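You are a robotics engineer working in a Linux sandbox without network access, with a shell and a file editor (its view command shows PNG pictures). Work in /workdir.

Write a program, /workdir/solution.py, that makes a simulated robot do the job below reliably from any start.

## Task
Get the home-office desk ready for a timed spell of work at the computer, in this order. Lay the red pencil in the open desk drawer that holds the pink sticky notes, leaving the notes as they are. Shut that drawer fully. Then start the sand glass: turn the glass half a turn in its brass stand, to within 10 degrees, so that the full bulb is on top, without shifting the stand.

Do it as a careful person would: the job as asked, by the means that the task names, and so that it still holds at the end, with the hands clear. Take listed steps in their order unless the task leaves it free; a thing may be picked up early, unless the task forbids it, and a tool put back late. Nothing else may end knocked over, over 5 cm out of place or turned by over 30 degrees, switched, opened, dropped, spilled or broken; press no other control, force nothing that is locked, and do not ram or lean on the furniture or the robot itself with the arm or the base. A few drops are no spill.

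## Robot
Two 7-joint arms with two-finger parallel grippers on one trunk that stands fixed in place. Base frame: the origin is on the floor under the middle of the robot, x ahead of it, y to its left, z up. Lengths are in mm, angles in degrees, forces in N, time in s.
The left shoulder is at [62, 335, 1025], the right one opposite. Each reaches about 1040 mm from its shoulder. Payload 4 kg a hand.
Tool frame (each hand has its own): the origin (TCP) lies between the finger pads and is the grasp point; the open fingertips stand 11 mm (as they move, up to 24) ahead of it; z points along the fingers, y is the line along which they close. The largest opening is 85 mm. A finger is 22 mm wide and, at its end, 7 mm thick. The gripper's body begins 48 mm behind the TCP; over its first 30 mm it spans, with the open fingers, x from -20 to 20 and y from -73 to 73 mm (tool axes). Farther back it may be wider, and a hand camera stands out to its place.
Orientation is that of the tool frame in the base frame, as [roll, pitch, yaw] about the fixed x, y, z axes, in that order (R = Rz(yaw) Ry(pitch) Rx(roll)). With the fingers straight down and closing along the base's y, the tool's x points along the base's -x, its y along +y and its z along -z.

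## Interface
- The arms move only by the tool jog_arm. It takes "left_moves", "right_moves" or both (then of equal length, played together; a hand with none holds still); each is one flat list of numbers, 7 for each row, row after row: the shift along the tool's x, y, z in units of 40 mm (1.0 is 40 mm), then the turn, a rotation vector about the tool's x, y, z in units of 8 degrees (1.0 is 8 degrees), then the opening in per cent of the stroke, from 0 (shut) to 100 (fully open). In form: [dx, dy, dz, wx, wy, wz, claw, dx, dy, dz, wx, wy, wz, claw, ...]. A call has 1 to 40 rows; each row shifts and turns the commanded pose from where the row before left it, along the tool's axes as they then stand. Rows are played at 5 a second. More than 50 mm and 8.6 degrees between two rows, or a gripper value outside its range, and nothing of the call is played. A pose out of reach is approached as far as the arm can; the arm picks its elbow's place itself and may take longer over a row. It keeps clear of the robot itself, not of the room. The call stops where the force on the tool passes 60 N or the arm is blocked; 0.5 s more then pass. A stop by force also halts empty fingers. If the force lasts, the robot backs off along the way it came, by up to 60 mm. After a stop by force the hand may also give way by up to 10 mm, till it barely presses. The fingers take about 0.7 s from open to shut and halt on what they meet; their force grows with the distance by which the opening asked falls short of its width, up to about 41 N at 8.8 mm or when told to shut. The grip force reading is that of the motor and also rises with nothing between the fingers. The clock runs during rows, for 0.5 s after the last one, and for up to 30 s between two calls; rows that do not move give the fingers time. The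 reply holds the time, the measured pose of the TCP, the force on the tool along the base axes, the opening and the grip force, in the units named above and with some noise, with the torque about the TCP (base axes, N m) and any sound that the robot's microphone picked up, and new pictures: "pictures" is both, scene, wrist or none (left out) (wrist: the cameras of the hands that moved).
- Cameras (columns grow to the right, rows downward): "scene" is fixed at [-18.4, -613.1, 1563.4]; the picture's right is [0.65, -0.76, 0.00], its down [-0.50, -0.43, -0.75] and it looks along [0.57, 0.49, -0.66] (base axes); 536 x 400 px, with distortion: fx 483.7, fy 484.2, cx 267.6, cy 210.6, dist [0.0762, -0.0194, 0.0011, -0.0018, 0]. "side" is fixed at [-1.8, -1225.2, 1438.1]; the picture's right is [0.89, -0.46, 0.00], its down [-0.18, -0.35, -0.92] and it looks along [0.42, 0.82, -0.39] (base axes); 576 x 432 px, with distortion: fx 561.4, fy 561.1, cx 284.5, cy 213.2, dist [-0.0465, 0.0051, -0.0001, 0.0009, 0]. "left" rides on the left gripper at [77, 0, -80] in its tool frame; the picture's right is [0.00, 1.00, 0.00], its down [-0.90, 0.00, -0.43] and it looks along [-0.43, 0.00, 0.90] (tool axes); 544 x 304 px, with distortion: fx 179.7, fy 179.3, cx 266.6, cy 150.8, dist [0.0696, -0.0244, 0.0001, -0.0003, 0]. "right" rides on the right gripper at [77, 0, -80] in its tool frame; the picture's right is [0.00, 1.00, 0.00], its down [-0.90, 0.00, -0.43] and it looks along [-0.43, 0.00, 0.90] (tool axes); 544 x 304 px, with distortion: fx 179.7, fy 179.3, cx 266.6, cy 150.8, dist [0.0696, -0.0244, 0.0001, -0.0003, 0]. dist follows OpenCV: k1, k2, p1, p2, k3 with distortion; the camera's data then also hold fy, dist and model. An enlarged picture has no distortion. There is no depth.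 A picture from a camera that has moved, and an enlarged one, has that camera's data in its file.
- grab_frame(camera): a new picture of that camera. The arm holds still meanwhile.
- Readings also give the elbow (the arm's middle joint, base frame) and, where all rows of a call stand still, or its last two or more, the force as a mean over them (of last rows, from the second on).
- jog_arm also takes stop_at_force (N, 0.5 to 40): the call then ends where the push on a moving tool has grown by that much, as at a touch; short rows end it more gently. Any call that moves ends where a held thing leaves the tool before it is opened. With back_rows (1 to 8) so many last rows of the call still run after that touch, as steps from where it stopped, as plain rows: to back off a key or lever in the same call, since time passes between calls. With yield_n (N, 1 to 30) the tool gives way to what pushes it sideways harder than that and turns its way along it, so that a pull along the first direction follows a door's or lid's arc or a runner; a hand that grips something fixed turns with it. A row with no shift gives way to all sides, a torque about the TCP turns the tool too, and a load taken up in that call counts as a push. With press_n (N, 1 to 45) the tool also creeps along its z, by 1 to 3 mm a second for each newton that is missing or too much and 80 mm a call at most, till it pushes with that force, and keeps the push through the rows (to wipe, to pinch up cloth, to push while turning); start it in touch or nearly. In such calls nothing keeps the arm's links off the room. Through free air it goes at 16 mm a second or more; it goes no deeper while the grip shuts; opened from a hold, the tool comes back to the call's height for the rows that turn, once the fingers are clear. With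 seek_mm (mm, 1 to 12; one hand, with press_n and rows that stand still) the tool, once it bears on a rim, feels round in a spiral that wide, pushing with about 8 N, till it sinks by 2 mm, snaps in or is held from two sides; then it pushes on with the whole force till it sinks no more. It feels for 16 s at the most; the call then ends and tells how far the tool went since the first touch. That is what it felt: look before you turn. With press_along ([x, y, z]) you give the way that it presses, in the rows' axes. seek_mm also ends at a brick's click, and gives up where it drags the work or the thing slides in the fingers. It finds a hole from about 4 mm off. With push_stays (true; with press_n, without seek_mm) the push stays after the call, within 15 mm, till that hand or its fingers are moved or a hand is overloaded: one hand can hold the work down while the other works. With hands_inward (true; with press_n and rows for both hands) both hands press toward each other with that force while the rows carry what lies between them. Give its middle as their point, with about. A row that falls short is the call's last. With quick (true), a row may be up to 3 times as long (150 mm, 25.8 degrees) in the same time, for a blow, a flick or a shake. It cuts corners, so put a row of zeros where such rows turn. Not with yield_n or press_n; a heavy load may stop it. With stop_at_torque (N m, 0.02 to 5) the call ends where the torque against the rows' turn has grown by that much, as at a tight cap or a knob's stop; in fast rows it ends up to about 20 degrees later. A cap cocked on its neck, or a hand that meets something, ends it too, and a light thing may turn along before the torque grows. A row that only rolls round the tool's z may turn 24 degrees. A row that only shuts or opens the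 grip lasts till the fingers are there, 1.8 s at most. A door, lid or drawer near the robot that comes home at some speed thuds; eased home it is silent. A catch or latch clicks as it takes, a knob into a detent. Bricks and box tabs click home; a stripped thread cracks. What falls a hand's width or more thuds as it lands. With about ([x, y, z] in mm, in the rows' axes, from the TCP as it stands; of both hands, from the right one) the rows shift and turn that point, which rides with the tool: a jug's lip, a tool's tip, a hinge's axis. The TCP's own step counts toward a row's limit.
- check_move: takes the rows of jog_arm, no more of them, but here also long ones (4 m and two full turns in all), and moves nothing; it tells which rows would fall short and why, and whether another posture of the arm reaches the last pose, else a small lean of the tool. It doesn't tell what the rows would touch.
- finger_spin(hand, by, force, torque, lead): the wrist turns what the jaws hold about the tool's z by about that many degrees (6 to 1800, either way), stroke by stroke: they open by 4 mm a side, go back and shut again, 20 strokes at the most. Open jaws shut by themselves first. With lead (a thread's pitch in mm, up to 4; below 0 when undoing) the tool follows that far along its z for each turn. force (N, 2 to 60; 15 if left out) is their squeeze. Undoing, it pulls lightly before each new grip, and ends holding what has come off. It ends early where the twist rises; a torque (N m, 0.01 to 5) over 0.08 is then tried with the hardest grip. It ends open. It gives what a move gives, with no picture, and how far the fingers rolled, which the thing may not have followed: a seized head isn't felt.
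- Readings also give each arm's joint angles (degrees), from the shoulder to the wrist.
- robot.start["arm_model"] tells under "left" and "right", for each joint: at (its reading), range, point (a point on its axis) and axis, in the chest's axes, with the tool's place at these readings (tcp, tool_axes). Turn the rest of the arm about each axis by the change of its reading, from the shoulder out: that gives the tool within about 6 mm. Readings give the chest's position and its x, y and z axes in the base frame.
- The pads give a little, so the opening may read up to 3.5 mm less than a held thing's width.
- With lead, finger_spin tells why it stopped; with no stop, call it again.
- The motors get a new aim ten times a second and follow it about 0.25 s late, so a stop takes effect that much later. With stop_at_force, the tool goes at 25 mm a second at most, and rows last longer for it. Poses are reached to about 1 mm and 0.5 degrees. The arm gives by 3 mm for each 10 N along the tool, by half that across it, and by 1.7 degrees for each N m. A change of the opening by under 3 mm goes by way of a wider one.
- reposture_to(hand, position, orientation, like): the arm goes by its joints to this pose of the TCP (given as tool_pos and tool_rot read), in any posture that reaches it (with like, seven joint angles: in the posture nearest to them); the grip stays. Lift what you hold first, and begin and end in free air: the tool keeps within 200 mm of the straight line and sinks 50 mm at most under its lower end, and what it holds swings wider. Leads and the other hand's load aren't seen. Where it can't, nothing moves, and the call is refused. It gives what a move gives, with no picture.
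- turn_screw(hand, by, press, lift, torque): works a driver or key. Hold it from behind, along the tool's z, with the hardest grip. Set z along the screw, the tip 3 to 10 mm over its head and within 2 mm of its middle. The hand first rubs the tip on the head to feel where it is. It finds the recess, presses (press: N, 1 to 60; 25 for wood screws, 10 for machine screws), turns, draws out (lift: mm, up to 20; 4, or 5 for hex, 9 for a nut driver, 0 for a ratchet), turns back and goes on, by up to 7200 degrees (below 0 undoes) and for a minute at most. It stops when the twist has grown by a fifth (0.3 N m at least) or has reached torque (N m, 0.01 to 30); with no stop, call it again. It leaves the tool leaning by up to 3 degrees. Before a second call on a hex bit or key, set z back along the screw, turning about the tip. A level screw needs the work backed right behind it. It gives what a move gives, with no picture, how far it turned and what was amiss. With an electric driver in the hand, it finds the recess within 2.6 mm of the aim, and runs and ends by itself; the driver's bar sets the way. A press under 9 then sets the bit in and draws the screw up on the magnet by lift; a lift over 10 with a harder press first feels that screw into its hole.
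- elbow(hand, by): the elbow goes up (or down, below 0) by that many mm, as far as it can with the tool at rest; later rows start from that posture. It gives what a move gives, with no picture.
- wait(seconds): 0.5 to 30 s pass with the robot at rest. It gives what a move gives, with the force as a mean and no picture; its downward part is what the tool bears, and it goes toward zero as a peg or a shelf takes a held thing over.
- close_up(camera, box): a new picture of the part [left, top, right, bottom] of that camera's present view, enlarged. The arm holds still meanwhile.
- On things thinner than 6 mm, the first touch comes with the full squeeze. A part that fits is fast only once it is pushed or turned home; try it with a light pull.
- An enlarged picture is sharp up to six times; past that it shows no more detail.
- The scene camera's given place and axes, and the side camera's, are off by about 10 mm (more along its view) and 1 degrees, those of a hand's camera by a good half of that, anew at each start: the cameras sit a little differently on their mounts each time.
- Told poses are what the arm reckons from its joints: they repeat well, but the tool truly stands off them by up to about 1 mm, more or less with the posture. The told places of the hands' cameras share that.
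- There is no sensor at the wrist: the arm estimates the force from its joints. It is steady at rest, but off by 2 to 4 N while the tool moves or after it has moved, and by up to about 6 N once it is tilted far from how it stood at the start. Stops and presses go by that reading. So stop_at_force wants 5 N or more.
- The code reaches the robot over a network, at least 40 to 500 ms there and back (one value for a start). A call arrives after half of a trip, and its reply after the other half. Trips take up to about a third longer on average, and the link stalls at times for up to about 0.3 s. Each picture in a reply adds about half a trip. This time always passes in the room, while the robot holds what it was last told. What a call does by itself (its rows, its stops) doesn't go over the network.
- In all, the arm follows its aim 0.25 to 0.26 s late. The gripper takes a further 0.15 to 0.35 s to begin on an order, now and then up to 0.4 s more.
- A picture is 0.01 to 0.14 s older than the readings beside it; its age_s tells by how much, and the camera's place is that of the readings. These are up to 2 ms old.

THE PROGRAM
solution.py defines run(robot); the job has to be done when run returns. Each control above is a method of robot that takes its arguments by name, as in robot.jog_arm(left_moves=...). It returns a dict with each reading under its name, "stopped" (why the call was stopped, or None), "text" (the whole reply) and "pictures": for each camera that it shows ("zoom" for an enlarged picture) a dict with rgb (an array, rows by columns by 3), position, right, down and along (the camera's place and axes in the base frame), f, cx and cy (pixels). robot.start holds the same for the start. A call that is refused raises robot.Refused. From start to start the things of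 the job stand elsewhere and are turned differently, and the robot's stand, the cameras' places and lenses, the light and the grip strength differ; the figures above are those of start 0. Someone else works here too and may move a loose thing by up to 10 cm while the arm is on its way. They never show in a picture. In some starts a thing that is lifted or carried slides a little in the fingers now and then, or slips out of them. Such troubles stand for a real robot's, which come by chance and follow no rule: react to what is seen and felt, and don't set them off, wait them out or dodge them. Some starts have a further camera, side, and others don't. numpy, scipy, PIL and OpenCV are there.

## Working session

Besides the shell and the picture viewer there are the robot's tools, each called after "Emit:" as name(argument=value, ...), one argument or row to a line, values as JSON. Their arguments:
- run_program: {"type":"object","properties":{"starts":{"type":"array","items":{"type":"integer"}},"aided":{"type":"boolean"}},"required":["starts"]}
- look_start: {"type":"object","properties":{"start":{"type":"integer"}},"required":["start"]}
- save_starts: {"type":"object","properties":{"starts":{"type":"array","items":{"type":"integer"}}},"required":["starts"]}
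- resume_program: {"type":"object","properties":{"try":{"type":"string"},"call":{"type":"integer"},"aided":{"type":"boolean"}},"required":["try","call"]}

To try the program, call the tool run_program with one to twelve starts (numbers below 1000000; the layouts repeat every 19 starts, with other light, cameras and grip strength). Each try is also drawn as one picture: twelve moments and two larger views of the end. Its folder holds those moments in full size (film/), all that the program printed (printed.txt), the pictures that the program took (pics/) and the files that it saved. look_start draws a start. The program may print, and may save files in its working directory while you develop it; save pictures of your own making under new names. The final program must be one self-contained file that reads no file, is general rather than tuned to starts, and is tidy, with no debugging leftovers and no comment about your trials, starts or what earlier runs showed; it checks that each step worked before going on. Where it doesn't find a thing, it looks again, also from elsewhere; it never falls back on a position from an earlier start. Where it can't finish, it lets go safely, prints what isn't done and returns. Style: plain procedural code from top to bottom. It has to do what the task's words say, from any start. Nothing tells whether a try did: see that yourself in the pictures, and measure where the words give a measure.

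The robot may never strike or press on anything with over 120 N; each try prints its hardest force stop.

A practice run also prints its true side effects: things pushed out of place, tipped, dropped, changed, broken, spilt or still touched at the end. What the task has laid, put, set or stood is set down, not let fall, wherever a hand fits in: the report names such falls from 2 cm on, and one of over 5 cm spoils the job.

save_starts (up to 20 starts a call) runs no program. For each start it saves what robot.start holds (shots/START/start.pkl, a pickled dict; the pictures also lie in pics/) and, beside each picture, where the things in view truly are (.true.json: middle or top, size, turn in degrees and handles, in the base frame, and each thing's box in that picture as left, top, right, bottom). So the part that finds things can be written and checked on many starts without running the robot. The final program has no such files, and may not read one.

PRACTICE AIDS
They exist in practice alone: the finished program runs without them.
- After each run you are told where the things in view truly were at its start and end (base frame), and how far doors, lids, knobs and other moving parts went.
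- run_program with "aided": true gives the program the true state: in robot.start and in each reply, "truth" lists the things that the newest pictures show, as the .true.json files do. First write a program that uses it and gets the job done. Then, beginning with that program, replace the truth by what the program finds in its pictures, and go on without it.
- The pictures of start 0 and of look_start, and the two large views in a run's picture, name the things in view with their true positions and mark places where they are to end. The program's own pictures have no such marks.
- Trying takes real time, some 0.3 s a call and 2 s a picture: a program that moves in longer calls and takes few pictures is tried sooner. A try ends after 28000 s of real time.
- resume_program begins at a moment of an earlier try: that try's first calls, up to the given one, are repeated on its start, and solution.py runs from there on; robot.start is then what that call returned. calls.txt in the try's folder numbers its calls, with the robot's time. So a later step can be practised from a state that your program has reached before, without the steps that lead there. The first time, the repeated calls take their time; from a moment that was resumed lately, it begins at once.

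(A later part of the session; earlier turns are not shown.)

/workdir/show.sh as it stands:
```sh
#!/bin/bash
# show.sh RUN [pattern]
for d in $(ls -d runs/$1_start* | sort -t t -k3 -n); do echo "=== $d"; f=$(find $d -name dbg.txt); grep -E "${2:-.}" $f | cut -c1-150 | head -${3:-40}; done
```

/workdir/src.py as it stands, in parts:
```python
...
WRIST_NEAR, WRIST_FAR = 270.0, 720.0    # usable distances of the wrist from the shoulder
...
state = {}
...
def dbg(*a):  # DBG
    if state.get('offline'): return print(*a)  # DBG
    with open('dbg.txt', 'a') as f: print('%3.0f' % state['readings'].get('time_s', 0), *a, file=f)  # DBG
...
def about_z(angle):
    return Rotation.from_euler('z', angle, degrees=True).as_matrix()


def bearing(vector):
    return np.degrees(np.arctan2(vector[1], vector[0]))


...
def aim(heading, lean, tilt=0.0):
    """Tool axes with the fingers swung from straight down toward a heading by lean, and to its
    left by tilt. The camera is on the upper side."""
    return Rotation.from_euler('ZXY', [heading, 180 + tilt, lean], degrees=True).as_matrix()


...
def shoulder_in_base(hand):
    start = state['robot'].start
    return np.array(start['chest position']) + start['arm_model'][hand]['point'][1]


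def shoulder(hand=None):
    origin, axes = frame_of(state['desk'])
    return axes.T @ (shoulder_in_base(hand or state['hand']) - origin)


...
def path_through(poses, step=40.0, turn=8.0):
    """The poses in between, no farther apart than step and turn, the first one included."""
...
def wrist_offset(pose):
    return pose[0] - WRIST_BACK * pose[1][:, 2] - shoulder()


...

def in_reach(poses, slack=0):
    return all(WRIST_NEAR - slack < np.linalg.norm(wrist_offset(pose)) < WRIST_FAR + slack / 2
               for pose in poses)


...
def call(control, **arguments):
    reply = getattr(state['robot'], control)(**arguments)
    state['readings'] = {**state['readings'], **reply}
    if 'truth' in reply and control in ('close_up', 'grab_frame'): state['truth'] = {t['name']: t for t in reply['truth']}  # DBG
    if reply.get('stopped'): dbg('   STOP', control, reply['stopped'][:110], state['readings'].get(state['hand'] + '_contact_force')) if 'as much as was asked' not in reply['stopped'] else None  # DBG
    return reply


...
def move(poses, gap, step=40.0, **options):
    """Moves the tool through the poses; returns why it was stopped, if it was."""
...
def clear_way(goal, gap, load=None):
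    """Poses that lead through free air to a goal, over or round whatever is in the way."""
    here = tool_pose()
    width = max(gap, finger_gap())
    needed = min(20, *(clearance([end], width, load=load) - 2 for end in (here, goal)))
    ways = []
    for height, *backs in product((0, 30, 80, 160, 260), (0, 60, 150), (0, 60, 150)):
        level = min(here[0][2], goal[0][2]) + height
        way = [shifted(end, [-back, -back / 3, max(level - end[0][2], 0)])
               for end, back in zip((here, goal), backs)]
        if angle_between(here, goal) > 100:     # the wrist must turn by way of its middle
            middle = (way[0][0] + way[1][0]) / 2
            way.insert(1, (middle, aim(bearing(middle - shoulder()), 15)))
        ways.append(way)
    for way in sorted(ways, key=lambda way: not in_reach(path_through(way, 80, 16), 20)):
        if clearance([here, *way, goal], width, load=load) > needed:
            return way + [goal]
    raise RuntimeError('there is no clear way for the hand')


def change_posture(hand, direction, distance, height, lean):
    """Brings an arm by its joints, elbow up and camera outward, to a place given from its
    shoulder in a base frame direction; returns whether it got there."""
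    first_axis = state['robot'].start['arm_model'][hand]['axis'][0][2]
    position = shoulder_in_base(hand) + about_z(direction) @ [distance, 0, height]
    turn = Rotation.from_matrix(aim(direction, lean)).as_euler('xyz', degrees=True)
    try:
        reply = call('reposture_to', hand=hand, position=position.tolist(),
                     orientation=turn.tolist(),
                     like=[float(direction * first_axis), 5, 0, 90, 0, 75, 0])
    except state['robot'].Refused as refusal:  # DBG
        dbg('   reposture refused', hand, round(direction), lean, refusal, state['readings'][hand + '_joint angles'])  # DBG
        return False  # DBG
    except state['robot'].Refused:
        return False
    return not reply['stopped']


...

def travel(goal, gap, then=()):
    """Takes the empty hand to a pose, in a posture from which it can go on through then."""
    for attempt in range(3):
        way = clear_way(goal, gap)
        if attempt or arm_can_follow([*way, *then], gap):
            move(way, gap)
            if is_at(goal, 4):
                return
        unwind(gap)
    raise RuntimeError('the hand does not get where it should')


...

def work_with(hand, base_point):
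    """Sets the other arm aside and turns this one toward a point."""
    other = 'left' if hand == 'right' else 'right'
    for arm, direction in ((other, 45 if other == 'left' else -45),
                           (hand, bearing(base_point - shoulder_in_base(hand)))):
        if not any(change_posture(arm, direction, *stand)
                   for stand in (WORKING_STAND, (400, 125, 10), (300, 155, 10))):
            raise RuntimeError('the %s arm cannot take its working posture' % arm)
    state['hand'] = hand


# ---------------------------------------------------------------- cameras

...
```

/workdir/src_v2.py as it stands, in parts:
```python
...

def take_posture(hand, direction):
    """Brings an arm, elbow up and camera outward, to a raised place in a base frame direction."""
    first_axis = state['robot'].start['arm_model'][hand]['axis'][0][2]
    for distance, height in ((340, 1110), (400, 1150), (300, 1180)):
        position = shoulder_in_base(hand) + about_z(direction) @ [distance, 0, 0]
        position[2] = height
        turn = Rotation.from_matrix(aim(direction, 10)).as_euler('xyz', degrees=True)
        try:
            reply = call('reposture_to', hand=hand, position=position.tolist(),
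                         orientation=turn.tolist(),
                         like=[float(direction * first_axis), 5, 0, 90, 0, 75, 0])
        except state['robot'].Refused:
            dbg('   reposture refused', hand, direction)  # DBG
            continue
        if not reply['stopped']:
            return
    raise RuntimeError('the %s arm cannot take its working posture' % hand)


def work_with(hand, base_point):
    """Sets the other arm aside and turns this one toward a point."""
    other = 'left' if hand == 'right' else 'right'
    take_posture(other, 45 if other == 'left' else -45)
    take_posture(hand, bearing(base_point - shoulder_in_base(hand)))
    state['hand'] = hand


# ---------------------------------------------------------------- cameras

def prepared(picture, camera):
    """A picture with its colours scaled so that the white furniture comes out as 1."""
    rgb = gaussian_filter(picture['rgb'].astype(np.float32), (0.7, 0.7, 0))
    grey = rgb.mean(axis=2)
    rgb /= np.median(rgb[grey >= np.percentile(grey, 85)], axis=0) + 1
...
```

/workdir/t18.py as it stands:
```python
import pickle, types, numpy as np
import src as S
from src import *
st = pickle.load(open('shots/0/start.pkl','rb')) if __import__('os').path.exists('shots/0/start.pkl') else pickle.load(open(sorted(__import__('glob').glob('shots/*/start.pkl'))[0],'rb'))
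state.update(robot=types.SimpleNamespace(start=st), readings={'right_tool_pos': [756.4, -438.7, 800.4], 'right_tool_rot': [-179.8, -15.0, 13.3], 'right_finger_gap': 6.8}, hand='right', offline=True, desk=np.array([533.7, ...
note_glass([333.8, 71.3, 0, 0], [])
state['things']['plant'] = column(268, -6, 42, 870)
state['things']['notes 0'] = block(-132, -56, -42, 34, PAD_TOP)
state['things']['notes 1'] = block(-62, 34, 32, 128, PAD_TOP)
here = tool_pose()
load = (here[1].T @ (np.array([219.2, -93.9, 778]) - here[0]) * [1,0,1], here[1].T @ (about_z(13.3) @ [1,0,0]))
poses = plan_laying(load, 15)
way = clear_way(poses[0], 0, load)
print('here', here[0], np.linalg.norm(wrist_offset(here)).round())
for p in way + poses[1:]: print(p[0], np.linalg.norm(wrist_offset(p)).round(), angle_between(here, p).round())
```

Emit:
resume_program(
  try="020_start37996",
  call=33,
)

```text
start 37996: the program ran to its end; ended at 191 s after 57 calls; force stops 0; side effects: none; picture: runs/026_start37996/film.png
truly, at the start (base frame, mm): pencil middle [700.0, -427.0, 754.0], turned 10.0 degrees; left desk drawer floor top [505.0, -347.0, 637.0], turned -90.0 degrees; left desk drawer middle [505.0, -347.0, 656.0], slid to 200.0 (shut 0.0, open 320.0); sand glass frame middle [873.0, -273.0, 895.0], turned to 0.0 degrees (shut 0.0, open 180.0); ctrl key middle [624.0, -552.0, 761.0], slid to -0.0 (shut 0.0, open 2.0)
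truly, at the end (base frame, mm): pencil middle [675.0, -425.0, 641.0], turned 0.0 degrees; left desk drawer middle [705.0, -347.0, 656.0], slid to -0.0 (shut 0.0, open 320.0); sand glass frame middle [873.0, -273.0, 895.0], turned to 0.0 degrees (shut 0.0, open 180.0); ctrl key middle [624.0, -552.0, 761.0], slid to -0.0 (shut 0.0, open 2.0); sticky notes middle [640.0, -350.0, 642.0], turned -90.0 degrees; shift key middle [644.0, -562.0, 761.0], slid to -0.0 (shut 0.0, open 2.0); alt key middle [624.0, -577.0, 761.0], slid to -0.0 (shut 0.0, open 2.0); caps key middle [665.0, -557.0, 761.0], slid to -0.0 (shut 0.0, open 2.0); tab key middle [685.0, -555.0, 761.0], slid to -0.0 (shut 0.0, open 2.0); z key middle [644.0, -594.0, 761.0], slid to -0.0 (shut 0.0, open 2.0); a key middle [665.0, -584.0, 761.0], slid to -0.0 (shut 0.0, open 2.0); one key middle [706.0, -550.0, 761.0], slid to -0.0 (shut 0.0, open 2.0); q key middle [685.0, -579.0, 761.0], slid to -0.0 (shut 0.0, open 2.0); potted succulent middle [805.0, -353.0, 810.0], turned -90.0 degrees; x key middle [644.0, -613.0, 761.0], slid to -0.0 (shut 0.0, open 2.0); s key middle [665.0, -604.0, 761.0], slid to -0.0 (shut 0.0, open 2.0)
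truly, parts that move: left desk drawer slides from 0 (shut) to 320 (open) mm: 200 at the start, -0 to 200 on the way, -0 at the end; sand glass frame turns from 0 (shut) to 180 (open) degrees: 0 at the start, 0 to 0 on the way, 0 at the end; ctrl key slides from 0 (shut) to 2 (open) mm: -0 at the start, -0 to -0 on the way, -0 at the end; sign slider slides from 0 (shut) to 76 (open) mm: -0 at the start, -0 to -0 on the way, -0 at the end; alt key slides from 0 (shut) to 2 (open) mm: -0 at the start, -0 to -0 on the way, -0 at the end; shift key slides from 0 (shut) to 2 (open) mm: -0 at the start, -0 to -0 on the way, -0 at the end; caps key slides from 0 (shut) to 2 (open) mm: -0 at the start, -0 to -0 on the way, -0 at the end; z key slides from 0 (shut) to 2 (open) mm: -0 at the start, -0 to -0 on the way, -0 at the end
[-1.4, 54.5, 24.2, 62.2, 147.8, -55.7, -136.7]
pencil [211.  -96.3 754. ] base [ 744.8 -442.3  754. ] -166.4 159 (13, 15, 0, 0, 22.6, 618)
  lay 102 -79 -14 room 11.5 way 12.1
  joints [-1.6, 53.0, 24.1, 65.3, 147.4, -54.7, -135.2]
   UNWIND [-1.6, 53.0, 24.1, 65.3, 147.4, -54.7, -135.2]
     -> 10 [-0.5, -3.2, 1.4, 98.6, 0.2, 74.3, -0.3]
  seen: along -0.7 side 0.1 askew 0.003 length 161
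  touch at -0.0
  seen: along -0.4 side 0.0 askew 0.004 length 162
  gap 6.8
  lay 102 -79 -14 room 11.7 way 12.1
Putting the pencil back to begin anew: forced.
   UNWIND [-14.0, 54.6, -3.0, 64.5, -6.0, 47.3, 30.0]
   short by [1.5 0.9 1.8] [-0.8, -2.9, 1.3, 98.0, -0.1, 74.8, 0.0]
     -> 10 [-0.8, -3.0, 1.3, 98.5, -0.1, 74.5, 0.1]
   short by [-0.4 -1.5  1.7] [-78.5, 49.1, -62.6, 132.6, -33.5, -25.2, 78.1]
after laying [226.93 -93.92 754.  ] -166 136
pencil [226.9 -93.9 754. ] base [ 760.8 -439.9  754. ] -166.0 136 (14, 15, 0, 0, 21.9, 633)
  lay 102 -79 -14 room 11.5 way 12.1
   short by [-0.2 -0.2 -2.1] [-3.3, 54.8, 20.6, 60.9, -28.6, 55.6, 41.6]
  joints [-3.3, 54.8, 20.6, 60.9, -28.6, 55.6, 41.6]
  seen: along 4.6 side 0.5 askew 0.001 length 138
  touch at -0.1
  seen: along 6.8 side 0.1 askew 0.003 length 142
  gap 6.8
  lay 102 -79 -14 room 11.5 way 12.1
  slide [-17. -85.]
  lay 102 -79 -14 room 11.5 way 13.2
  joints [-19.2, 29.0, -14.3, 134.5, -1.5, -1.9, 66.2]
  laid at -0.6 6.8
after laying [-60.26 -78.26 641.  ] 180 125
push 0 0 -6 35
   short by [-3.7  0.4 -2.2] [-12.5, 57.4, -11.2, 139.2, -5.4, -50.1, 13.8]
  push force [-7.5, 0.7, 1.0]
  reached 3.4 [-2.0, 0.3, 0.5]
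```

```bash
cd /workdir && python3 - <<'EOF'
s=open('src.py').read()
old=s[s.index("def change_posture("):s.index("def travel(")]
s=s.replace(old,'''def take_posture(hand, direction):
    """Brings an arm, elbow up and camera outward, to a raised place in a base frame direction;
    returns whether it got there."""
    first_axis = state['robot'].start['arm_model'][hand]['axis'][0][2]
    turn = Rotation.from_matrix(aim(direction, 10)).as_euler('xyz', degrees=True)
    for distance, height in ((340, 85), (400, 125), (300, 155)):
        position = shoulder_in_base(hand) + about_z(direction) @ [distance, 0, height]
        try:
            reply = call('reposture_to', hand=hand, position=position.tolist(),
                         orientation=turn.tolist(),
                         like=[float(direction * first_axis), 5, 0, 90, 0, 75, 0])
        except state['robot'].Refused:
            dbg('   reposture refused', hand, round(direction), state['readings'][hand + '_joint angles'])  # DBG
            continue
        if not reply['stopped']:
            return True
    return False


def wrist_is_flipped():
    return abs(state['readings'][state['hand'] + '_joint angles'][4]) > 100


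def unwind(gap):
    """Draws the empty hand back and gives the arm its working posture again."""
    direction = bearing(-shoulder())
    dbg('   UNWIND', state['readings'][state['hand'] + '_joint angles'])  # DBG
    place = shoulder() + about_z(direction) @ [340, 0, 85]
    move(clear_way((place, aim(direction, 10)), gap), gap)
    take_posture(state['hand'], direction + state['desk'][2])


''')
old=s[s.index("def work_with("):s.index("# ---------------------------------------------------------------- cameras")]
s=s.replace(old,'''def work_with(hand, base_point):
    """Sets the other arm aside and turns this one toward a point."""
    other, aside = ('left', 45) if hand == 'right' else ('right', -45)
    toward = bearing(base_point - shoulder_in_base(hand))
    if not (take_posture(other, aside) and take_posture(hand, toward)):
        raise RuntimeError('the arms cannot take their working postures')
    state['hand'] = hand


''')
import re
s=re.sub(r"WORKING_STAND = .*\nSTRAIGHT_STAND = .*\n","",s)
old='''def in_reach(poses, slack=0):
    return all(WRIST_NEAR - slack < np.linalg.norm(wrist_offset(pose)) < WRIST_FAR + slack / 2
               for pose in poses)
'''
assert old in s
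s=s.replace(old,'''def in_reach(poses, slack=0):
    return all(WRIST_NEAR - slack < np.linalg.norm(wrist_offset(pose)) < WRIST_FAR + slack
               for pose in poses)
''')
s=s.replace("not in_reach(path_through(way, 80, 16), 20)","not in_reach(path_through(way, 80, 16), 12)")
s=s.replace('''    """Poses that lead through free air to a goal, over or round whatever is in the way."""''','''    """Poses that lead through free air to a goal, over or round whatever is in the way, and
    if possible within the arm's reach throughout."""''')
open('src.py','w').write(s)
EOF
grep -n "STAND\|change_posture" src.py; cp src.py solution.py; python3 t18.py; python3 -c "
print([19*k+l for k,l in zip([61,62,63,64,65,66,67,68,69,70],[15,15,15,3,4,6,10,1,12,11])])"
```

```text
  lay 102 -79 -14 room 11.6 way 11.9
here [222.54 -92.69 800.4 ] 632.0
[ 162.54 -112.69  800.4 ] 578.0 0.0
[-85.41  -9.36 806.73] 287.0 28.0
[-85.41  -9.36 806.73] 287.0 28.0
[-85.41  -9.36 713.73] 278.0 28.0
[-64.17 -73.58 686.92] 330.0 19.0
[-64.17 -73.58 664.92] 333.0 19.0
[1174, 1193, 1212, 1219, 1239, 1260, 1283, 1293, 1323, 1341]
```

Emit:
run_program(
  starts=[1174,1193,1219,1239,1260,1283,1293,1323],
)

```text
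start 1174: the program ran to its end; ended at 199 s after 106 calls; force stops 0; side effects: none; picture: runs/027_start1174/film.png
truly, at the start (base frame, mm): pencil middle [700.0, -427.0, 754.0], turned 10.0 degrees; left desk drawer floor top [505.0, -347.0, 637.0], turned -90.0 degrees; left desk drawer middle [505.0, -347.0, 656.0], slid to 200.0 (shut 0.0, open 320.0); sand glass frame middle [873.0, -273.0, 895.0], turned to 0.0 degrees (shut 0.0, open 180.0); ctrl key middle [624.0, -552.0, 761.0], slid to -0.0 (shut 0.0, open 2.0); alt key middle [624.0, -577.0, 761.0], slid to -0.0 (shut 0.0, open 2.0); space key middle [624.0, -643.0, 761.0], slid to -0.0 (shut 0.0, open 2.0); shift key middle [644.0, -562.0, 761.0], slid to -0.0 (shut 0.0, open 2.0); z key middle [644.0, -594.0, 761.0], slid to -0.0 (shut 0.0, open 2.0); x key middle [644.0, -613.0, 761.0], slid to -0.0 (shut 0.0, open 2.0); c key middle [644.0, -633.0, 761.0], slid to -0.0 (shut 0.0, open 2.0); v key middle [644.0, -652.0, 761.0], slid to -0.0 (shut 0.0, open 2.0); caps key middle [665.0, -557.0, 761.0], slid to -0.0 (shut 0.0, open 2.0); a key middle [665.0, -584.0, 761.0], slid to -0.0 (shut 0.0, open 2.0); s key middle [665.0, -604.0, 761.0], slid to -0.0 (shut 0.0, open 2.0); b key middle [644.0, -672.0, 761.0], slid to -0.0 (shut 0.0, open 2.0)
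truly, at the end (base frame, mm): pencil middle [674.0, -425.0, 641.0], turned 0.0 degrees; left desk drawer middle [705.0, -347.0, 656.0], slid to -0.0 (shut 0.0, open 320.0); sand glass frame middle [873.0, -273.0, 895.0], turned to 177.8 degrees (shut 0.0, open 180.0); potted succulent middle [805.0, -353.0, 810.0], turned -90.0 degrees; ctrl key middle [624.0, -552.0, 761.0], slid to -0.0 (shut 0.0, open 2.0); sand glass middle [873.0, -261.0, 828.0], turned -90.0 degrees; caps key middle [665.0, -557.0, 761.0], slid to -0.0 (shut 0.0, open 2.0); dishwasher sign middle [416.0, 616.0, 738.0], turned -90.0 degrees; tab key middle [685.0, -555.0, 761.0], slid to -0.0 (shut 0.0, open 2.0); one key middle [706.0, -550.0, 761.0], slid to -0.0 (shut 0.0, open 2.0); shift key middle [644.0, -562.0, 761.0], slid to -0.0 (shut 0.0, open 2.0); sign slider middle [411.0, 654.0, 738.0], slid to -0.0 (shut 0.0, open 76.0); esc key middle [726.0, -555.0, 761.0], slid to -0.0 (shut 0.0, open 2.0); alt key middle [624.0, -577.0, 761.0], slid to -0.0 (shut 0.0, open 2.0); two key middle [706.0, -569.0, 761.0], slid to -0.0 (shut 0.0, open 2.0); q key middle [685.0, -579.0, 761.0], slid to -0.0 (shut 0.0, open 2.0)
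truly, parts that move: left desk drawer slides from 0 (shut) to 320 (open) mm: 200 at the start, -0 to 200 on the way, -0 at the end; sand glass frame turns from 0 (shut) to 180 (open) degrees: 0 at the start, 0 to 177.8 on the way, 177.8 at the end; ctrl key slides from 0 (shut) to 2 (open) mm: -0 at the start, -0 to -0 on the way, -0 at the end; alt key slides from 0 (shut) to 2 (open) mm: -0 at the start, -0 to -0 on the way, -0 at the end; space key slides from 0 (shut) to 2 (open) mm: -0 at the start, -0 to -0 on the way, -0 at the end; shift key slides from 0 (shut) to 2 (open) mm: -0 at the start, -0 to -0 on the way, -0 at the end; z key slides from 0 (shut) to 2 (open) mm: -0 at the start, -0 to -0 on the way, -0 at the end; x key slides from 0 (shut) to 2 (open) mm: -0 at the start, -0 to -0 on the way, -0 at the end
The glass is turned by 177 degrees; its stand is 1 mm from where it was.
Done: the pencil is in the drawer, the drawer is shut and the sand glass runs.

start 1193: the program ran to its end; ended at 200 s after 106 calls; force stops 0; side effects: none; picture: runs/027_start1193/film.png
truly, at the start (base frame, mm): pencil middle [700.0, -427.0, 754.0], turned 10.0 degrees; left desk drawer floor top [505.0, -346.0, 637.0], turned -90.0 degrees; left desk drawer middle [505.0, -346.0, 656.0], slid to 200.0 (shut 0.0, open 320.0); sand glass frame middle [873.0, -272.0, 895.0], turned to 0.0 degrees (shut 0.0, open 180.0)
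truly, at the end (base frame, mm): pencil middle [674.0, -423.0, 641.0], turned 0.0 degrees; left desk drawer middle [705.0, -346.0, 656.0], slid to -0.0 (shut 0.0, open 320.0); sand glass frame middle [873.0, -272.0, 895.0], turned to 176.1 degrees (shut 0.0, open 180.0); potted succulent middle [805.0, -353.0, 810.0], turned -90.0 degrees; ctrl key middle [624.0, -552.0, 761.0], slid to -0.0 (shut 0.0, open 2.0); sand glass middle [873.0, -261.0, 828.0], turned -90.0 degrees; caps key middle [665.0, -557.0, 761.0], slid to -0.0 (shut 0.0, open 2.0); tab key middle [685.0, -555.0, 761.0], slid to -0.0 (shut 0.0, open 2.0); one key middle [706.0, -550.0, 761.0], slid to -0.0 (shut 0.0, open 2.0); shift key middle [644.0, -562.0, 761.0], slid to -0.0 (shut 0.0, open 2.0); dishwasher sign middle [416.0, 616.0, 738.0], turned -90.0 degrees; sign slider middle [411.0, 654.0, 738.0], slid to -0.0 (shut 0.0, open 76.0); esc key middle [726.0, -555.0, 761.0], slid to -0.0 (shut 0.0, open 2.0); alt key middle [624.0, -577.0, 761.0], slid to -0.0 (shut 0.0, open 2.0); two key middle [706.0, -569.0, 761.0], slid to -0.0 (shut 0.0, open 2.0); q key middle [685.0, -579.0, 761.0], slid to -0.0 (shut 0.0, open 2.0)
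truly, parts that move: left desk drawer slides from 0 (shut) to 320 (open) mm: 200 at the start, -0 to 200 on the way, -0 at the end; sand glass frame turns from 0 (shut) to 180 (open) degrees: 0 at the start, 0 to 176.1 on the way, 176.1 at the end; sign slider slides from 0 (shut) to 76 (open) mm: -0 at the start, -0 to -0 on the way, -0 at the end; ctrl key slides from 0 (shut) to 2 (open) mm: -0 at the start, -0 to -0 on the way, -0 at the end; alt key slides from 0 (shut) to 2 (open) mm: -0 at the start, -0 to -0 on the way, -0 at the end; shift key slides from 0 (shut) to 2 (open) mm: -0 at the start, -0 to -0 on the way, -0 at the end; caps key slides from 0 (shut) to 2 (open) mm: -0 at the start, -0 to -0 on the way, -0 at the end; z key slides from 0 (shut) to 2 (open) mm: -0 at the start, -0 to -0 on the way, -0 at the end
The glass is turned by 176 degrees; its stand is 4 mm from where it was.
Done: the pencil is in the drawer, the drawer is shut and the sand glass runs.

start 1219: the program ran to its end; ended at 218 s after 118 calls; force stops 0; side effects: none; picture: runs/027_start1219/film.png
truly, at the start (base frame, mm): pencil middle [702.0, -446.0, 754.0], turned 11.0 degrees; left desk drawer floor top [555.0, -297.0, 637.0], turned -90.0 degrees; left desk drawer middle [555.0, -297.0, 656.0], slid to 200.0 (shut 0.0, open 320.0); sand glass frame middle [922.0, -223.0, 895.0], turned to 0.0 degrees (shut 0.0, open 180.0); ctrl key middle [674.0, -502.0, 761.0], slid to -0.0 (shut 0.0, open 2.0); alt key middle [674.0, -527.0, 761.0], slid to -0.0 (shut 0.0, open 2.0); shift key middle [694.0, -512.0, 761.0], slid to -0.0 (shut 0.0, open 2.0); z key middle [694.0, -544.0, 761.0], slid to -0.0 (shut 0.0, open 2.0); space key middle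 [674.0, -593.0, 761.0], slid to -0.0 (shut 0.0, open 2.0); caps key middle [715.0, -507.0, 761.0], slid to -0.0 (shut 0.0, open 2.0); x key middle [694.0, -563.0, 761.0], slid to -0.0 (shut 0.0, open 2.0); a key middle [715.0, -534.0, 761.0], slid to -0.0 (shut 0.0, open 2.0); c key middle [694.0, -583.0, 761.0], slid to -0.0 (shut 0.0, open 2.0); s key middle [715.0, -554.0, 761.0], slid to -0.0 (shut 0.0, open 2.0); tab key middle [735.0, -505.0, 761.0], slid to -0.0 (shut 0.0, open 2.0); v key middle [694.0, -602.0, 761.0], slid to -0.0 (shut 0.0, open 2.0)
truly, at the end (base frame, mm): pencil middle [724.0, -373.0, 641.0], turned 0.0 degrees; left desk drawer middle [755.0, -297.0, 656.0], slid to -0.0 (shut 0.0, open 320.0); sand glass frame middle [922.0, -223.0, 895.0], turned to 177.1 degrees (shut 0.0, open 180.0); potted succulent middle [854.0, -303.0, 810.0], turned -90.0 degrees; dishwasher power button middle [462.0, 556.0, 837.0], slid to -0.0 (shut 0.0, open 2.0); dishwasher start button middle [462.0, 496.0, 837.0], slid to -0.0 (shut 0.0, open 2.0); ctrl key middle [674.0, -502.0, 761.0], slid to -0.0 (shut 0.0, open 2.0); sand glass middle [922.0, -211.0, 828.0], turned -90.0 degrees; caps key middle [715.0, -507.0, 761.0], slid to -0.0 (shut 0.0, open 2.0); tab key middle [735.0, -505.0, 761.0], slid to -0.0 (shut 0.0, open 2.0); one key middle [756.0, -500.0, 761.0], slid to -0.0 (shut 0.0, open 2.0); shift key middle [694.0, -512.0, 761.0], slid to -0.0 (shut 0.0, open 2.0); esc key middle [776.0, -505.0, 761.0], slid to -0.0 (shut 0.0, open 2.0); alt key middle [674.0, -527.0, 761.0], slid to -0.0 (shut 0.0, open 2.0); two key middle [756.0, -519.0, 761.0], slid to -0.0 (shut 0.0, open 2.0); q key middle [735.0, -529.0, 761.0], slid to -0.0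 (shut 0.0, open 2.0)
truly, parts that move: left desk drawer slides from 0 (shut) to 320 (open) mm: 200 at the start, -0 to 200 on the way, -0 at the end; sand glass frame turns from 0 (shut) to 180 (open) degrees: 0 at the start, 0 to 177.1 on the way, 177.1 at the end; ctrl key slides from 0 (shut) to 2 (open) mm: -0 at the start, -0 to -0 on the way, -0 at the end; alt key slides from 0 (shut) to 2 (open) mm: -0 at the start, -0 to -0 on the way, -0 at the end; shift key slides from 0 (shut) to 2 (open) mm: -0 at the start, -0 to -0 on the way, -0 at the end; z key slides from 0 (shut) to 2 (open) mm: -0 at the start, -0 to -0 on the way, -0 at the end; space key slides from 0 (shut) to 2 (open) mm: -0 at the start, -0 to -0 on the way, -0 at the end; caps key slides from 0 (shut) to 2 (open) mm: -0 at the start, -0 to -0 on the way, -0 at the end
The glass is turned by 177 degrees; its stand is 0 mm from where it was.
Done: the pencil is in the drawer, the drawer is shut and the sand glass runs.

start 1239: the program ran to its end; ended at 196 s after 119 calls; force stops 0; side effects: none; picture: runs/027_start1239/film.png
truly, at the start (base frame, mm): pencil middle [887.0, 104.0, 754.0], turned -111.0 degrees; left desk drawer floor top [744.0, 42.0, 637.0], turned -45.0 degrees; left desk drawer middle [744.0, 42.0, 656.0], slid to 200.0 (shut 0.0, open 320.0); sand glass frame middle [973.0, 376.0, 895.0], turned to 0.0 degrees (shut 0.0, open 180.0)
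truly, at the end (base frame, mm): pencil middle [912.0, 91.0, 641.0], turned -134.0 degrees; left desk drawer middle [885.0, 183.0, 656.0], slid to -0.0 (shut 0.0, open 320.0); sand glass frame middle [973.0, 376.0, 895.0], turned to 176.5 degrees (shut 0.0, open 180.0); potted succulent middle [982.0, 271.0, 810.0], turned -45.0 degrees; ctrl key middle [973.0, -20.0, 761.0], slid to -0.0 (shut 0.0, open 2.0); caps key middle [1006.0, 6.0, 761.0], slid to -0.0 (shut 0.0, open 2.0); tab key middle [1018.0, 22.0, 761.0], slid to -0.0 (shut 0.0, open 2.0); one key middle [1029.0, 40.0, 761.0], slid to -0.0 (shut 0.0, open 2.0); shift key middle [995.0, -12.0, 761.0], slid to -0.0 (shut 0.0, open 2.0); esc key middle [1047.0, 51.0, 761.0], slid to -0.0 (shut 0.0, open 2.0); alt key middle [990.0, -37.0, 761.0], slid to -0.0 (shut 0.0, open 2.0); two key middle [1043.0, 26.0, 761.0], slid to -0.0 (shut 0.0, open 2.0); q key middle [1036.0, 5.0, 761.0], slid to -0.0 (shut 0.0, open 2.0); sand glass middle [965.0, 384.0, 828.0], turned -45.0 degrees; a key middle [1025.0, -13.0, 761.0], slid to -0.0 (shut 0.0, open 2.0); z key middle [1017.0, -34.0, 761.0], slid to -0.0 (shut 0.0, open 2.0)
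truly, parts that move: left desk drawer slides from 0 (shut) to 320 (open) mm: 200 at the start, -0 to 200 on the way, -0 at the end; sand glass frame turns from 0 (shut) to 180 (open) degrees: 0 at the start, 0 to 176.5 on the way, 176.5 at the end; ctrl key slides from 0 (shut) to 2 (open) mm: -0 at the start, -0 to -0 on the way, -0 at the end; alt key slides from 0 (shut) to 2 (open) mm: -0 at the start, -0 to -0 on the way, -0 at the end; shift key slides from 0 (shut) to 2 (open) mm: -0 at the start, -0 to -0 on the way, -0 at the end; caps key slides from 0 (shut) to 2 (open) mm: -0 at the start, -0 to -0 on the way, -0 at the end; z key slides from 0 (shut) to 2 (open) mm: -0 at the start, -0 to -0 on the way, -0 at the end; tab key slides from 0 (shut) to 2 (open) mm: -0 at the start, -0 to -0 on the way, -0 at the end
The glass is turned by 177 degrees; its stand is 1 mm from where it was.
Done: the pencil is in the drawer, the drawer is shut and the sand glass runs.

start 1260: the program ran to its end; ended at 214 s after 123 calls; force stops 0; side effects: none; picture: runs/027_start1260/film.png
truly, at the start (base frame, mm): pencil middle [638.0, 145.0, 754.0], turned 165.0 degrees; left desk drawer floor top [455.0, 3.0, 637.0], turned -90.0 degrees; left desk drawer middle [455.0, 3.0, 656.0], slid to 200.0 (shut 0.0, open 320.0); sand glass frame middle [854.0, 46.0, 895.0], turned to 0.0 degrees (shut 0.0, open 180.0); ctrl key middle [574.0, -202.0, 761.0], slid to -0.0 (shut 0.0, open 2.0); alt key middle [574.0, -227.0, 761.0], slid to -0.0 (shut 0.0, open 2.0); shift key middle [594.0, -212.0, 761.0], slid to -0.0 (shut 0.0, open 2.0); caps key middle [615.0, -207.0, 761.0], slid to -0.0 (shut 0.0, open 2.0); z key middle [594.0,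 -244.0, 761.0], slid to -0.0 (shut 0.0, open 2.0); a key middle [615.0, -234.0, 761.0], slid to -0.0 (shut 0.0, open 2.0); x key middle [594.0, -263.0, 761.0], slid to -0.0 (shut 0.0, open 2.0); tab key middle [635.0, -205.0, 761.0], slid to -0.0 (shut 0.0, open 2.0); space key middle [574.0, -292.0, 761.0], slid to -0.0 (shut 0.0, open 2.0); s key middle [615.0, -254.0, 761.0], slid to -0.0 (shut 0.0, open 2.0); q key middle [635.0, -229.0, 761.0], slid to -0.0 (shut 0.0, open 2.0); c key middle [594.0, -283.0, 761.0], slid to -0.0 (shut 0.0, open 2.0)
truly, at the end (base frame, mm): pencil middle [610.0, -75.0, 641.0], turned 180.0 degrees; left desk drawer middle [655.0, 3.0, 656.0], slid to -0.0 (shut 0.0, open 320.0); sand glass frame middle [854.0, 46.0, 895.0], turned to 179.2 degrees (shut 0.0, open 180.0); potted succulent middle [786.0, -34.0, 810.0], turned -90.0 degrees; ctrl key middle [574.0, -202.0, 761.0], slid to -0.0 (shut 0.0, open 2.0); caps key middle [615.0, -207.0, 761.0], slid to -0.0 (shut 0.0, open 2.0); tab key middle [635.0, -205.0, 761.0], slid to -0.0 (shut 0.0, open 2.0); one key middle [656.0, -200.0, 761.0], slid to -0.0 (shut 0.0, open 2.0); shift key middle [594.0, -212.0, 761.0], slid to -0.0 (shut 0.0, open 2.0); esc key middle [676.0, -205.0, 761.0], slid to -0.0 (shut 0.0, open 2.0); alt key middle [574.0, -227.0, 761.0], slid to -0.0 (shut 0.0, open 2.0); sand glass middle [854.0, 58.0, 828.0], turned -90.0 degrees; two key middle [656.0, -219.0, 761.0], slid to -0.0 (shut 0.0, open 2.0); q key middle [635.0, -229.0, 761.0], slid to -0.0 (shut 0.0, open 2.0); a key middle [615.0, -234.0, 761.0], slid to -0.0 (shut 0.0, open 2.0); z key middle [594.0, -244.0, 761.0], slid to -0.0 (shut 0.0, open 2.0)
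truly, parts that move: left desk drawer slides from 0 (shut) to 320 (open) mm: 200 at the start, -0 to 200 on the way, -0 at the end; sand glass frame turns from 0 (shut) to 180 (open) degrees: 0 at the start, 0 to 179.2 on the way, 179.2 at the end; ctrl key slides from 0 (shut) to 2 (open) mm: -0 at the start, -0 to -0 on the way, -0 at the end; alt key slides from 0 (shut) to 2 (open) mm: -0 at the start, -0 to -0 on the way, -0 at the end; shift key slides from 0 (shut) to 2 (open) mm: -0 at the start, -0 to -0 on the way, -0 at the end; caps key slides from 0 (shut) to 2 (open) mm: -0 at the start, -0 to -0 on the way, -0 at the end; z key slides from 0 (shut) to 2 (open) mm: -0 at the start, -0 to -0 on the way, -0 at the end; a key slides from 0 (shut) to 2 (open) mm: -0 at the start, -0 to -0 on the way, -0 at the end
The glass is turned by 179 degrees; its stand is 1 mm from where it was.
Done: the pencil is in the drawer, the drawer is shut and the sand glass runs.

start 1283: the program ran to its end; ended at 221 s after 106 calls; force stops 0; side effects: none; picture: runs/027_start1283/film.png
truly, at the start (base frame, mm): pencil middle [654.0, 25.0, 754.0], turned -26.0 degrees; left desk drawer floor top [455.0, -97.0, 637.0], turned -90.0 degrees; left desk drawer middle [455.0, -97.0, 656.0], slid to 200.0 (shut 0.0, open 320.0); sand glass frame middle [876.0, -23.0, 895.0], turned to 0.0 degrees (shut 0.0, open 180.0); ctrl key middle [574.0, -302.0, 761.0], slid to -0.0 (shut 0.0, open 2.0); alt key middle [574.0, -327.0, 761.0], slid to -0.0 (shut 0.0, open 2.0); shift key middle [594.0, -312.0, 761.0], slid to -0.0 (shut 0.0, open 2.0); caps key middle [615.0, -307.0, 761.0], slid to -0.0 (shut 0.0, open 2.0); z key middle [594.0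, -344.0, 761.0], slid to -0.0 (shut 0.0, open 2.0); tab key middle [635.0, -305.0, 761.0], slid to -0.0 (shut 0.0, open 2.0); a key middle [615.0, -334.0, 761.0], slid to -0.0 (shut 0.0, open 2.0); x key middle [594.0, -363.0, 761.0], slid to -0.0 (shut 0.0, open 2.0)
truly, at the end (base frame, mm): pencil middle [625.0, -148.0, 641.0], turned 0.0 degrees; left desk drawer middle [655.0, -97.0, 656.0], slid to -0.0 (shut 0.0, open 320.0); sand glass frame middle [876.0, -21.0, 895.0], turned to 177.8 degrees (shut 0.0, open 180.0); potted succulent middle [806.0, -103.0, 810.0], turned -90.0 degrees; ctrl key middle [574.0, -302.0, 761.0], slid to -0.0 (shut 0.0, open 2.0); caps key middle [615.0, -307.0, 761.0], slid to -0.0 (shut 0.0, open 2.0); tab key middle [635.0, -305.0, 761.0], slid to -0.0 (shut 0.0, open 2.0); one key middle [656.0, -300.0, 761.0], slid to -0.0 (shut 0.0, open 2.0); shift key middle [594.0, -312.0, 761.0], slid to -0.0 (shut 0.0, open 2.0); esc key middle [676.0, -305.0, 761.0], slid to -0.0 (shut 0.0, open 2.0); alt key middle [574.0, -327.0, 761.0], slid to -0.0 (shut 0.0, open 2.0); two key middle [656.0, -319.0, 761.0], slid to -0.0 (shut 0.0, open 2.0); q key middle [635.0, -329.0, 761.0], slid to -0.0 (shut 0.0, open 2.0); a key middle [615.0, -334.0, 761.0], slid to -0.0 (shut 0.0, open 2.0); z key middle [594.0, -344.0, 761.0], slid to -0.0 (shut 0.0, open 2.0); function one key middle [676.0, -329.0, 761.0], slid to -0.0 (shut 0.0, open 2.0)
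truly, parts that move: left desk drawer slides from 0 (shut) to 320 (open) mm: 200 at the start, -0 to 200 on the way, -0 at the end; sand glass frame turns from 0 (shut) to 180 (open) degrees: 0 at the start, 0 to 177.8 on the way, 177.8 at the end; ctrl key slides from 0 (shut) to 2 (open) mm: -0 at the start, -0 to -0 on the way, -0 at the end; alt key slides from 0 (shut) to 2 (open) mm: -0 at the start, -0 to -0 on the way, -0 at the end; shift key slides from 0 (shut) to 2 (open) mm: -0 at the start, -0 to -0 on the way, -0 at the end; caps key slides from 0 (shut) to 2 (open) mm: -0 at the start, -0 to -0 on the way, -0 at the end; z key slides from 0 (shut) to 2 (open) mm: -0 at the start, -0 to -0 on the way, -0 at the end; tab key slides from 0 (shut) to 2 (open) mm: -0 at the start, -0 to -0 on the way, -0 at the end
The glass is turned by 178 degrees; its stand is 2 mm from where it was.
Done: the pencil is in the drawer, the drawer is shut and the sand glass runs.

start 1293: the program ran to its end; ended at 198 s after 118 calls; force stops 0; side effects: none; picture: runs/027_start1293/film.png
truly, at the start (base frame, mm): pencil middle [666.0, 414.0, 754.0], turned -159.0 degrees; left desk drawer floor top [496.0, 289.0, 637.0], turned -45.0 degrees; left desk drawer middle [496.0, 289.0, 656.0], slid to 200.0 (shut 0.0, open 320.0); sand glass frame middle [739.0, 637.0, 895.0], turned to 0.0 degrees (shut 0.0, open 180.0); ctrl key middle [726.0, 228.0, 761.0], slid to -0.0 (shut 0.0, open 2.0); alt key middle [743.0, 210.0, 761.0], slid to -0.0 (shut 0.0, open 2.0); sticky notes middle [453.0, 240.0, 642.0], turned -45.0 degrees; shift key middle [747.0, 235.0, 761.0], slid to -0.0 (shut 0.0, open 2.0)
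truly, at the end (base frame, mm): pencil middle [661.0, 346.0, 641.0], turned -135.0 degrees; left desk drawer middle [638.0, 430.0, 656.0], slid to -0.0 (shut 0.0, open 320.0); sand glass frame middle [738.0, 638.0, 895.0], turned to 178.9 degrees (shut 0.0, open 180.0); potted succulent middle [748.0, 532.0, 810.0], turned -45.0 degrees; ctrl key middle [726.0, 228.0, 761.0], slid to -0.0 (shut 0.0, open 2.0); caps key middle [758.0, 253.0, 761.0], slid to -0.0 (shut 0.0, open 2.0); tab key middle [771.0, 269.0, 761.0], slid to -0.0 (shut 0.0, open 2.0); one key middle [782.0, 287.0, 761.0], slid to -0.0 (shut 0.0, open 2.0); shift key middle [747.0, 235.0, 761.0], slid to -0.0 (shut 0.0, open 2.0); esc key middle [800.0, 298.0, 761.0], slid to -0.0 (shut 0.0, open 2.0); alt key middle [743.0, 210.0, 761.0], slid to -0.0 (shut 0.0, open 2.0); two key middle [796.0, 273.0, 761.0], slid to -0.0 (shut 0.0, open 2.0); q key middle [788.0, 252.0, 761.0], slid to -0.0 (shut 0.0, open 2.0); a key middle [777.0, 234.0, 761.0], slid to -0.0 (shut 0.0, open 2.0); z key middle [769.0, 213.0, 761.0], slid to -0.0 (shut 0.0, open 2.0); function one key middle [817.0, 281.0, 761.0], slid to -0.0 (shut 0.0, open 2.0)
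truly, parts that move: left desk drawer slides from 0 (shut) to 320 (open) mm: 200 at the start, -0 to 200 on the way, -0 at the end; sand glass frame turns from 0 (shut) to 180 (open) degrees: 0 at the start, 0 to 178.9 on the way, 178.9 at the end; ctrl key slides from 0 (shut) to 2 (open) mm: -0 at the start, -0 to -0 on the way, -0 at the end; alt key slides from 0 (shut) to 2 (open) mm: -0 at the start, -0 to -0 on the way, -0 at the end; shift key slides from 0 (shut) to 2 (open) mm: -0 at the start, -0 to -0 on the way, -0 at the end; caps key slides from 0 (shut) to 2 (open) mm: -0 at the start, -0 to -0 on the way, -0 at the end; z key slides from 0 (shut) to 2 (open) mm: -0 at the start, -0 to -0 on the way, -0 at the end; tab key slides from 0 (shut) to 2 (open) mm: -0 at the start, -0 to -0 on the way, -0 at the end
The glass is turned by 179 degrees; its stand is 2 mm from where it was.
Done: the pencil is in the drawer, the drawer is shut and the sand glass runs.

start 1323: the program ran to its end; ended at 212 s after 110 calls; force stops 0; side effects: none; picture: runs/027_start1323/film.png
truly, at the start (base frame, mm): pencil middle [691.0, 432.0, 754.0], turned -166.0 degrees; left desk drawer floor top [531.0, 324.0, 637.0], turned -45.0 degrees; left desk drawer middle [531.0, 325.0, 656.0], slid to 200.0 (shut 0.0, open 320.0); sand glass frame middle [745.0, 675.0, 895.0], turned to 0.0 degrees (shut 0.0, open 180.0)
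truly, at the end (base frame, mm): pencil middle [697.0, 379.0, 641.0], turned -134.0 degrees; left desk drawer middle [673.0, 466.0, 656.0], slid to -0.0 (shut 0.0, open 320.0); sand glass frame middle [745.0, 675.0, 895.0], turned to 177.6 degrees (shut 0.0, open 180.0); potted succulent middle [754.0, 570.0, 810.0], turned -45.0 degrees; ctrl key middle [761.0, 263.0, 761.0], slid to -0.0 (shut 0.0, open 2.0); caps key middle [793.0, 289.0, 761.0], slid to -0.0 (shut 0.0, open 2.0); tab key middle [806.0, 305.0, 761.0], slid to -0.0 (shut 0.0, open 2.0); one key middle [817.0, 323.0, 761.0], slid to -0.0 (shut 0.0, open 2.0); shift key middle [782.0, 271.0, 761.0], slid to -0.0 (shut 0.0, open 2.0); esc key middle [835.0, 334.0, 761.0], slid to -0.0 (shut 0.0, open 2.0); alt key middle [778.0, 246.0, 761.0], slid to -0.0 (shut 0.0, open 2.0); two key middle [831.0, 309.0, 761.0], slid to -0.0 (shut 0.0, open 2.0); q key middle [823.0, 288.0, 761.0], slid to -0.0 (shut 0.0, open 2.0); a key middle [812.0, 270.0, 761.0], slid to -0.0 (shut 0.0, open 2.0); sand glass middle [737.0, 683.0, 828.0], turned -45.0 degrees; z key middle [805.0, 248.0, 761.0], slid to -0.0 (shut 0.0, open 2.0)
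truly, parts that move: left desk drawer slides from 0 (shut) to 320 (open) mm: 200 at the start, -0 to 200 on the way, -0 at the end; sand glass frame turns from 0 (shut) to 180 (open) degrees: 0 at the start, 0 to 177.6 on the way, 177.6 at the end; ctrl key slides from 0 (shut) to 2 (open) mm: -0 at the start, -0 to -0 on the way, -0 at the end; alt key slides from 0 (shut) to 2 (open) mm: -0 at the start, -0 to -0 on the way, -0 at the end; shift key slides from 0 (shut) to 2 (open) mm: -0 at the start, -0 to -0 on the way, -0 at the end; caps key slides from 0 (shut) to 2 (open) mm: -0 at the start, -0 to -0 on the way, -0 at the end; z key slides from 0 (shut) to 2 (open) mm: -0 at the start, -0 to -0 on the way, -0 at the end; tab key slides from 0 (shut) to 2 (open) mm: -0 at the start, -0 to -0 on the way, -0 at the end
The glass is turned by 178 degrees; its stand is 0 mm from where it was.
Done: the pencil is in the drawer, the drawer is shut and the sand glass runs.
```

```bash
cd /workdir && ./show.sh 027 "ARM|STOP|CHECK|UNWIND|refused|joints|short by" 16 | cut -c1-140
```

```text
=== runs/027_start1174
 52   joints [-19.2, 47.9, -14.8, 75.5, 8.4, 43.5, 15.5]
 70   joints [-19.3, 29.1, -14.2, 133.9, 16.9, -1.3, 48.1]
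106    short by [-4.3  0.  -1.5] [-4.3, 56.4, -0.7, 139.6, 2.3, -50.3, 2.1]
=== runs/027_start1193
 52   joints [-20.6, 47.9, -16.7, 76.2, 10.0, 42.9, 14.4]
 70   joints [-18.7, 28.9, -13.4, 134.2, 24.3, -1.5, 40.3]
106    short by [-4.6 -0.2 -1.7] [0.3, 56.6, 5.4, 140.0, 6.6, -51.2, -5.0]
=== runs/027_start1219
 52   joints [-36.1, 60.9, -54.3, 69.0, 49.7, 57.3, -6.1]
 71   joints [-14.7, 57.3, -16.3, 55.2, 10.5, 54.8, 14.6]
 89   joints [-5.9, 31.3, -9.2, 126.6, 20.7, 2.1, 35.4]
125    short by [-5.2 -0.7 -2.3] [2.2, 55.0, -4.5, 130.7, -8.8, -40.3, 4.8]
=== runs/027_start1239
 52    short by [ 0.3 -0.6  6.2] [10.9, 74.6, -12.0, 36.6, 10.0, 35.3, 3.9]
 59    short by [-0.2  1.3 -3.4] [11.2, 69.7, -10.3, 37.6, 9.4, 63.5, 3.5]
 68   joints [25.4, 68.1, 16.2, 29.2, -0.3, 79.8, -89.0]
 83   joints [15.8, 55.9, -16.1, 70.1, 7.6, 32.0, -37.7]
117    short by [-4.9  0.  -0.9] [45.1, 80.8, 29.5, 38.9, 6.4, 58.8, -88.6]
130    short by [-1.4 -1.2  3.3] [40.9, 78.8, 54.4, 39.0, 28.7, 82.8, -101.1]
134    short by [ 1.7  0.9 -1.1] [47.3, 56.5, 66.7, 91.5, 53.0, -6.9, -104.8]
182    ARM ROOM 37 elbow [-130.  339. 1182.] wrist [  70.  167. 1011.]
=== runs/027_start1260
 58    short by [-1.3 -3.9 -2.4] [18.5, 57.8, -13.9, 65.9, -155.2, -61.8, 66.0]
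 59    short by [1.5 5.1 2.2] [17.2, 54.2, -15.6, 64.4, -155.6, -66.7, 67.4]
 67   joints [0.7, 46.6, -37.3, 88.3, -136.2, -43.9, 139.1]
 67    UNWIND [0.7, 46.6, -37.3, 88.3, -136.2, -43.9, 139.1]
 97   joints [83.1, 40.0, 38.0, 115.1, -23.4, 19.3, -73.6]
132    short by [-2.8 -0.1 -0.5] [89.2, 66.5, 48.4, 118.0, 50.3, -14.4, -121.7]
=== runs/027_start1283
 55   joints [49.9, 65.1, 47.8, 47.1, -32.2, 70.2, -45.6]
 75   joints [16.6, 33.7, -20.3, 119.0, 22.2, 16.1, 2.2]
116    short by [-3.5 -0.3 -1. ] [81.3, 66.4, 47.4, 131.4, -155.4, 29.2, 91.7]
131    short by [ 0.8 -2.1 -1.4] [42.9, 53.9, 46.3, 115.6, -159.4, 74.3, 139.0]
198    ARM ROOM 39 elbow [-129.   19. 1181.] wrist [  94.  164. 1013.]
=== runs/027_start1293
 48   joints [-36.2, 57.0, -60.1, 86.0, 66.0, 60.0, -61.0]
 66   joints [-22.9, 36.8, -10.7, 98.3, 15.4, 31.4, -17.9]
 80   joints [56.9, 37.4, 40.3, 122.8, -14.3, 18.6, -96.7]
114    short by [-3.2 -0.6 -1.7] [57.9, 62.7, 41.2, 125.0, 16.7, -6.0, -99.2]
162    short by [-0.7 -0.   1.9] [18.5, 35.3, 67.7, 130.9, 37.5, -53.7, -49.9]
=== runs/027_start1323
 52   joints [-34.0, 55.3, -51.2, 80.1, -124.5, -54.6, 136.4]
 52    UNWIND [-34.0, 55.3, -51.2, 80.1, -124.5, -54.6, 136.4]
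 75    short by [ 0.8  2.  -1.7] [-8.1, 44.2, 1.2, 81.5, 1.1, 39.8, -6.5]
 91   joints [49.8, 39.3, 41.9, 119.4, -23.4, 19.3, -80.9]
125    short by [-3.   0.7 -0.5] [49.3, 62.2, 40.1, 121.9, 10.3, -7.1, -85.9]
```

```bash
cd /workdir && cp src.py src_v3.py && grep -v '# DBG' src.py > solution.py && python3 -m py_compile solution.py && awk 'length>100 {print FNR": "length}' solution.py; grep -n -i -E "dbg|truth|open\(|pickle" solution.py
python3 - <<'EOF'
import ast,re,collections
src=open('/workdir/solution.py').read()
t=ast.parse(src)
names=collections.Counter(n.id for n in ast.walk(t) if isinstance(n,ast.Name) and isinstance(n.ctx,ast.Load))
for n in t.body:
    if isinstance(n,ast.FunctionDef) and names[n.name]==0: print('unused fn',n.name)
    if isinstance(n,ast.Assign):
        for x in ast.walk(n.targets[0]):
            if isinstance(x,ast.Name) and names[x.id]==0: print('unused const',x.id)
for f in [n for n in ast.walk(t) if isinstance(n,ast.FunctionDef)]:
    st={n.id for n in ast.walk(f) if isinstance(n,ast.Name) and isinstance(n.ctx,ast.Store)}|{a.arg for a in f.args.args}
    ld={n.id for n in ast.walk(f) if isinstance(n,ast.Name) and isinstance(n.ctx,ast.Load)}
    u=st-ld-{'_'}
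    if u: print(f.name,u)
print(re.findall(r'\n{4,}',src))
EOF
md5sum solution.py; wc -l solution.py
```

```text
unused fn run
[]
261baa8054315c74cb16b55817a3f0d1  solution.py
1330 solution.py
```

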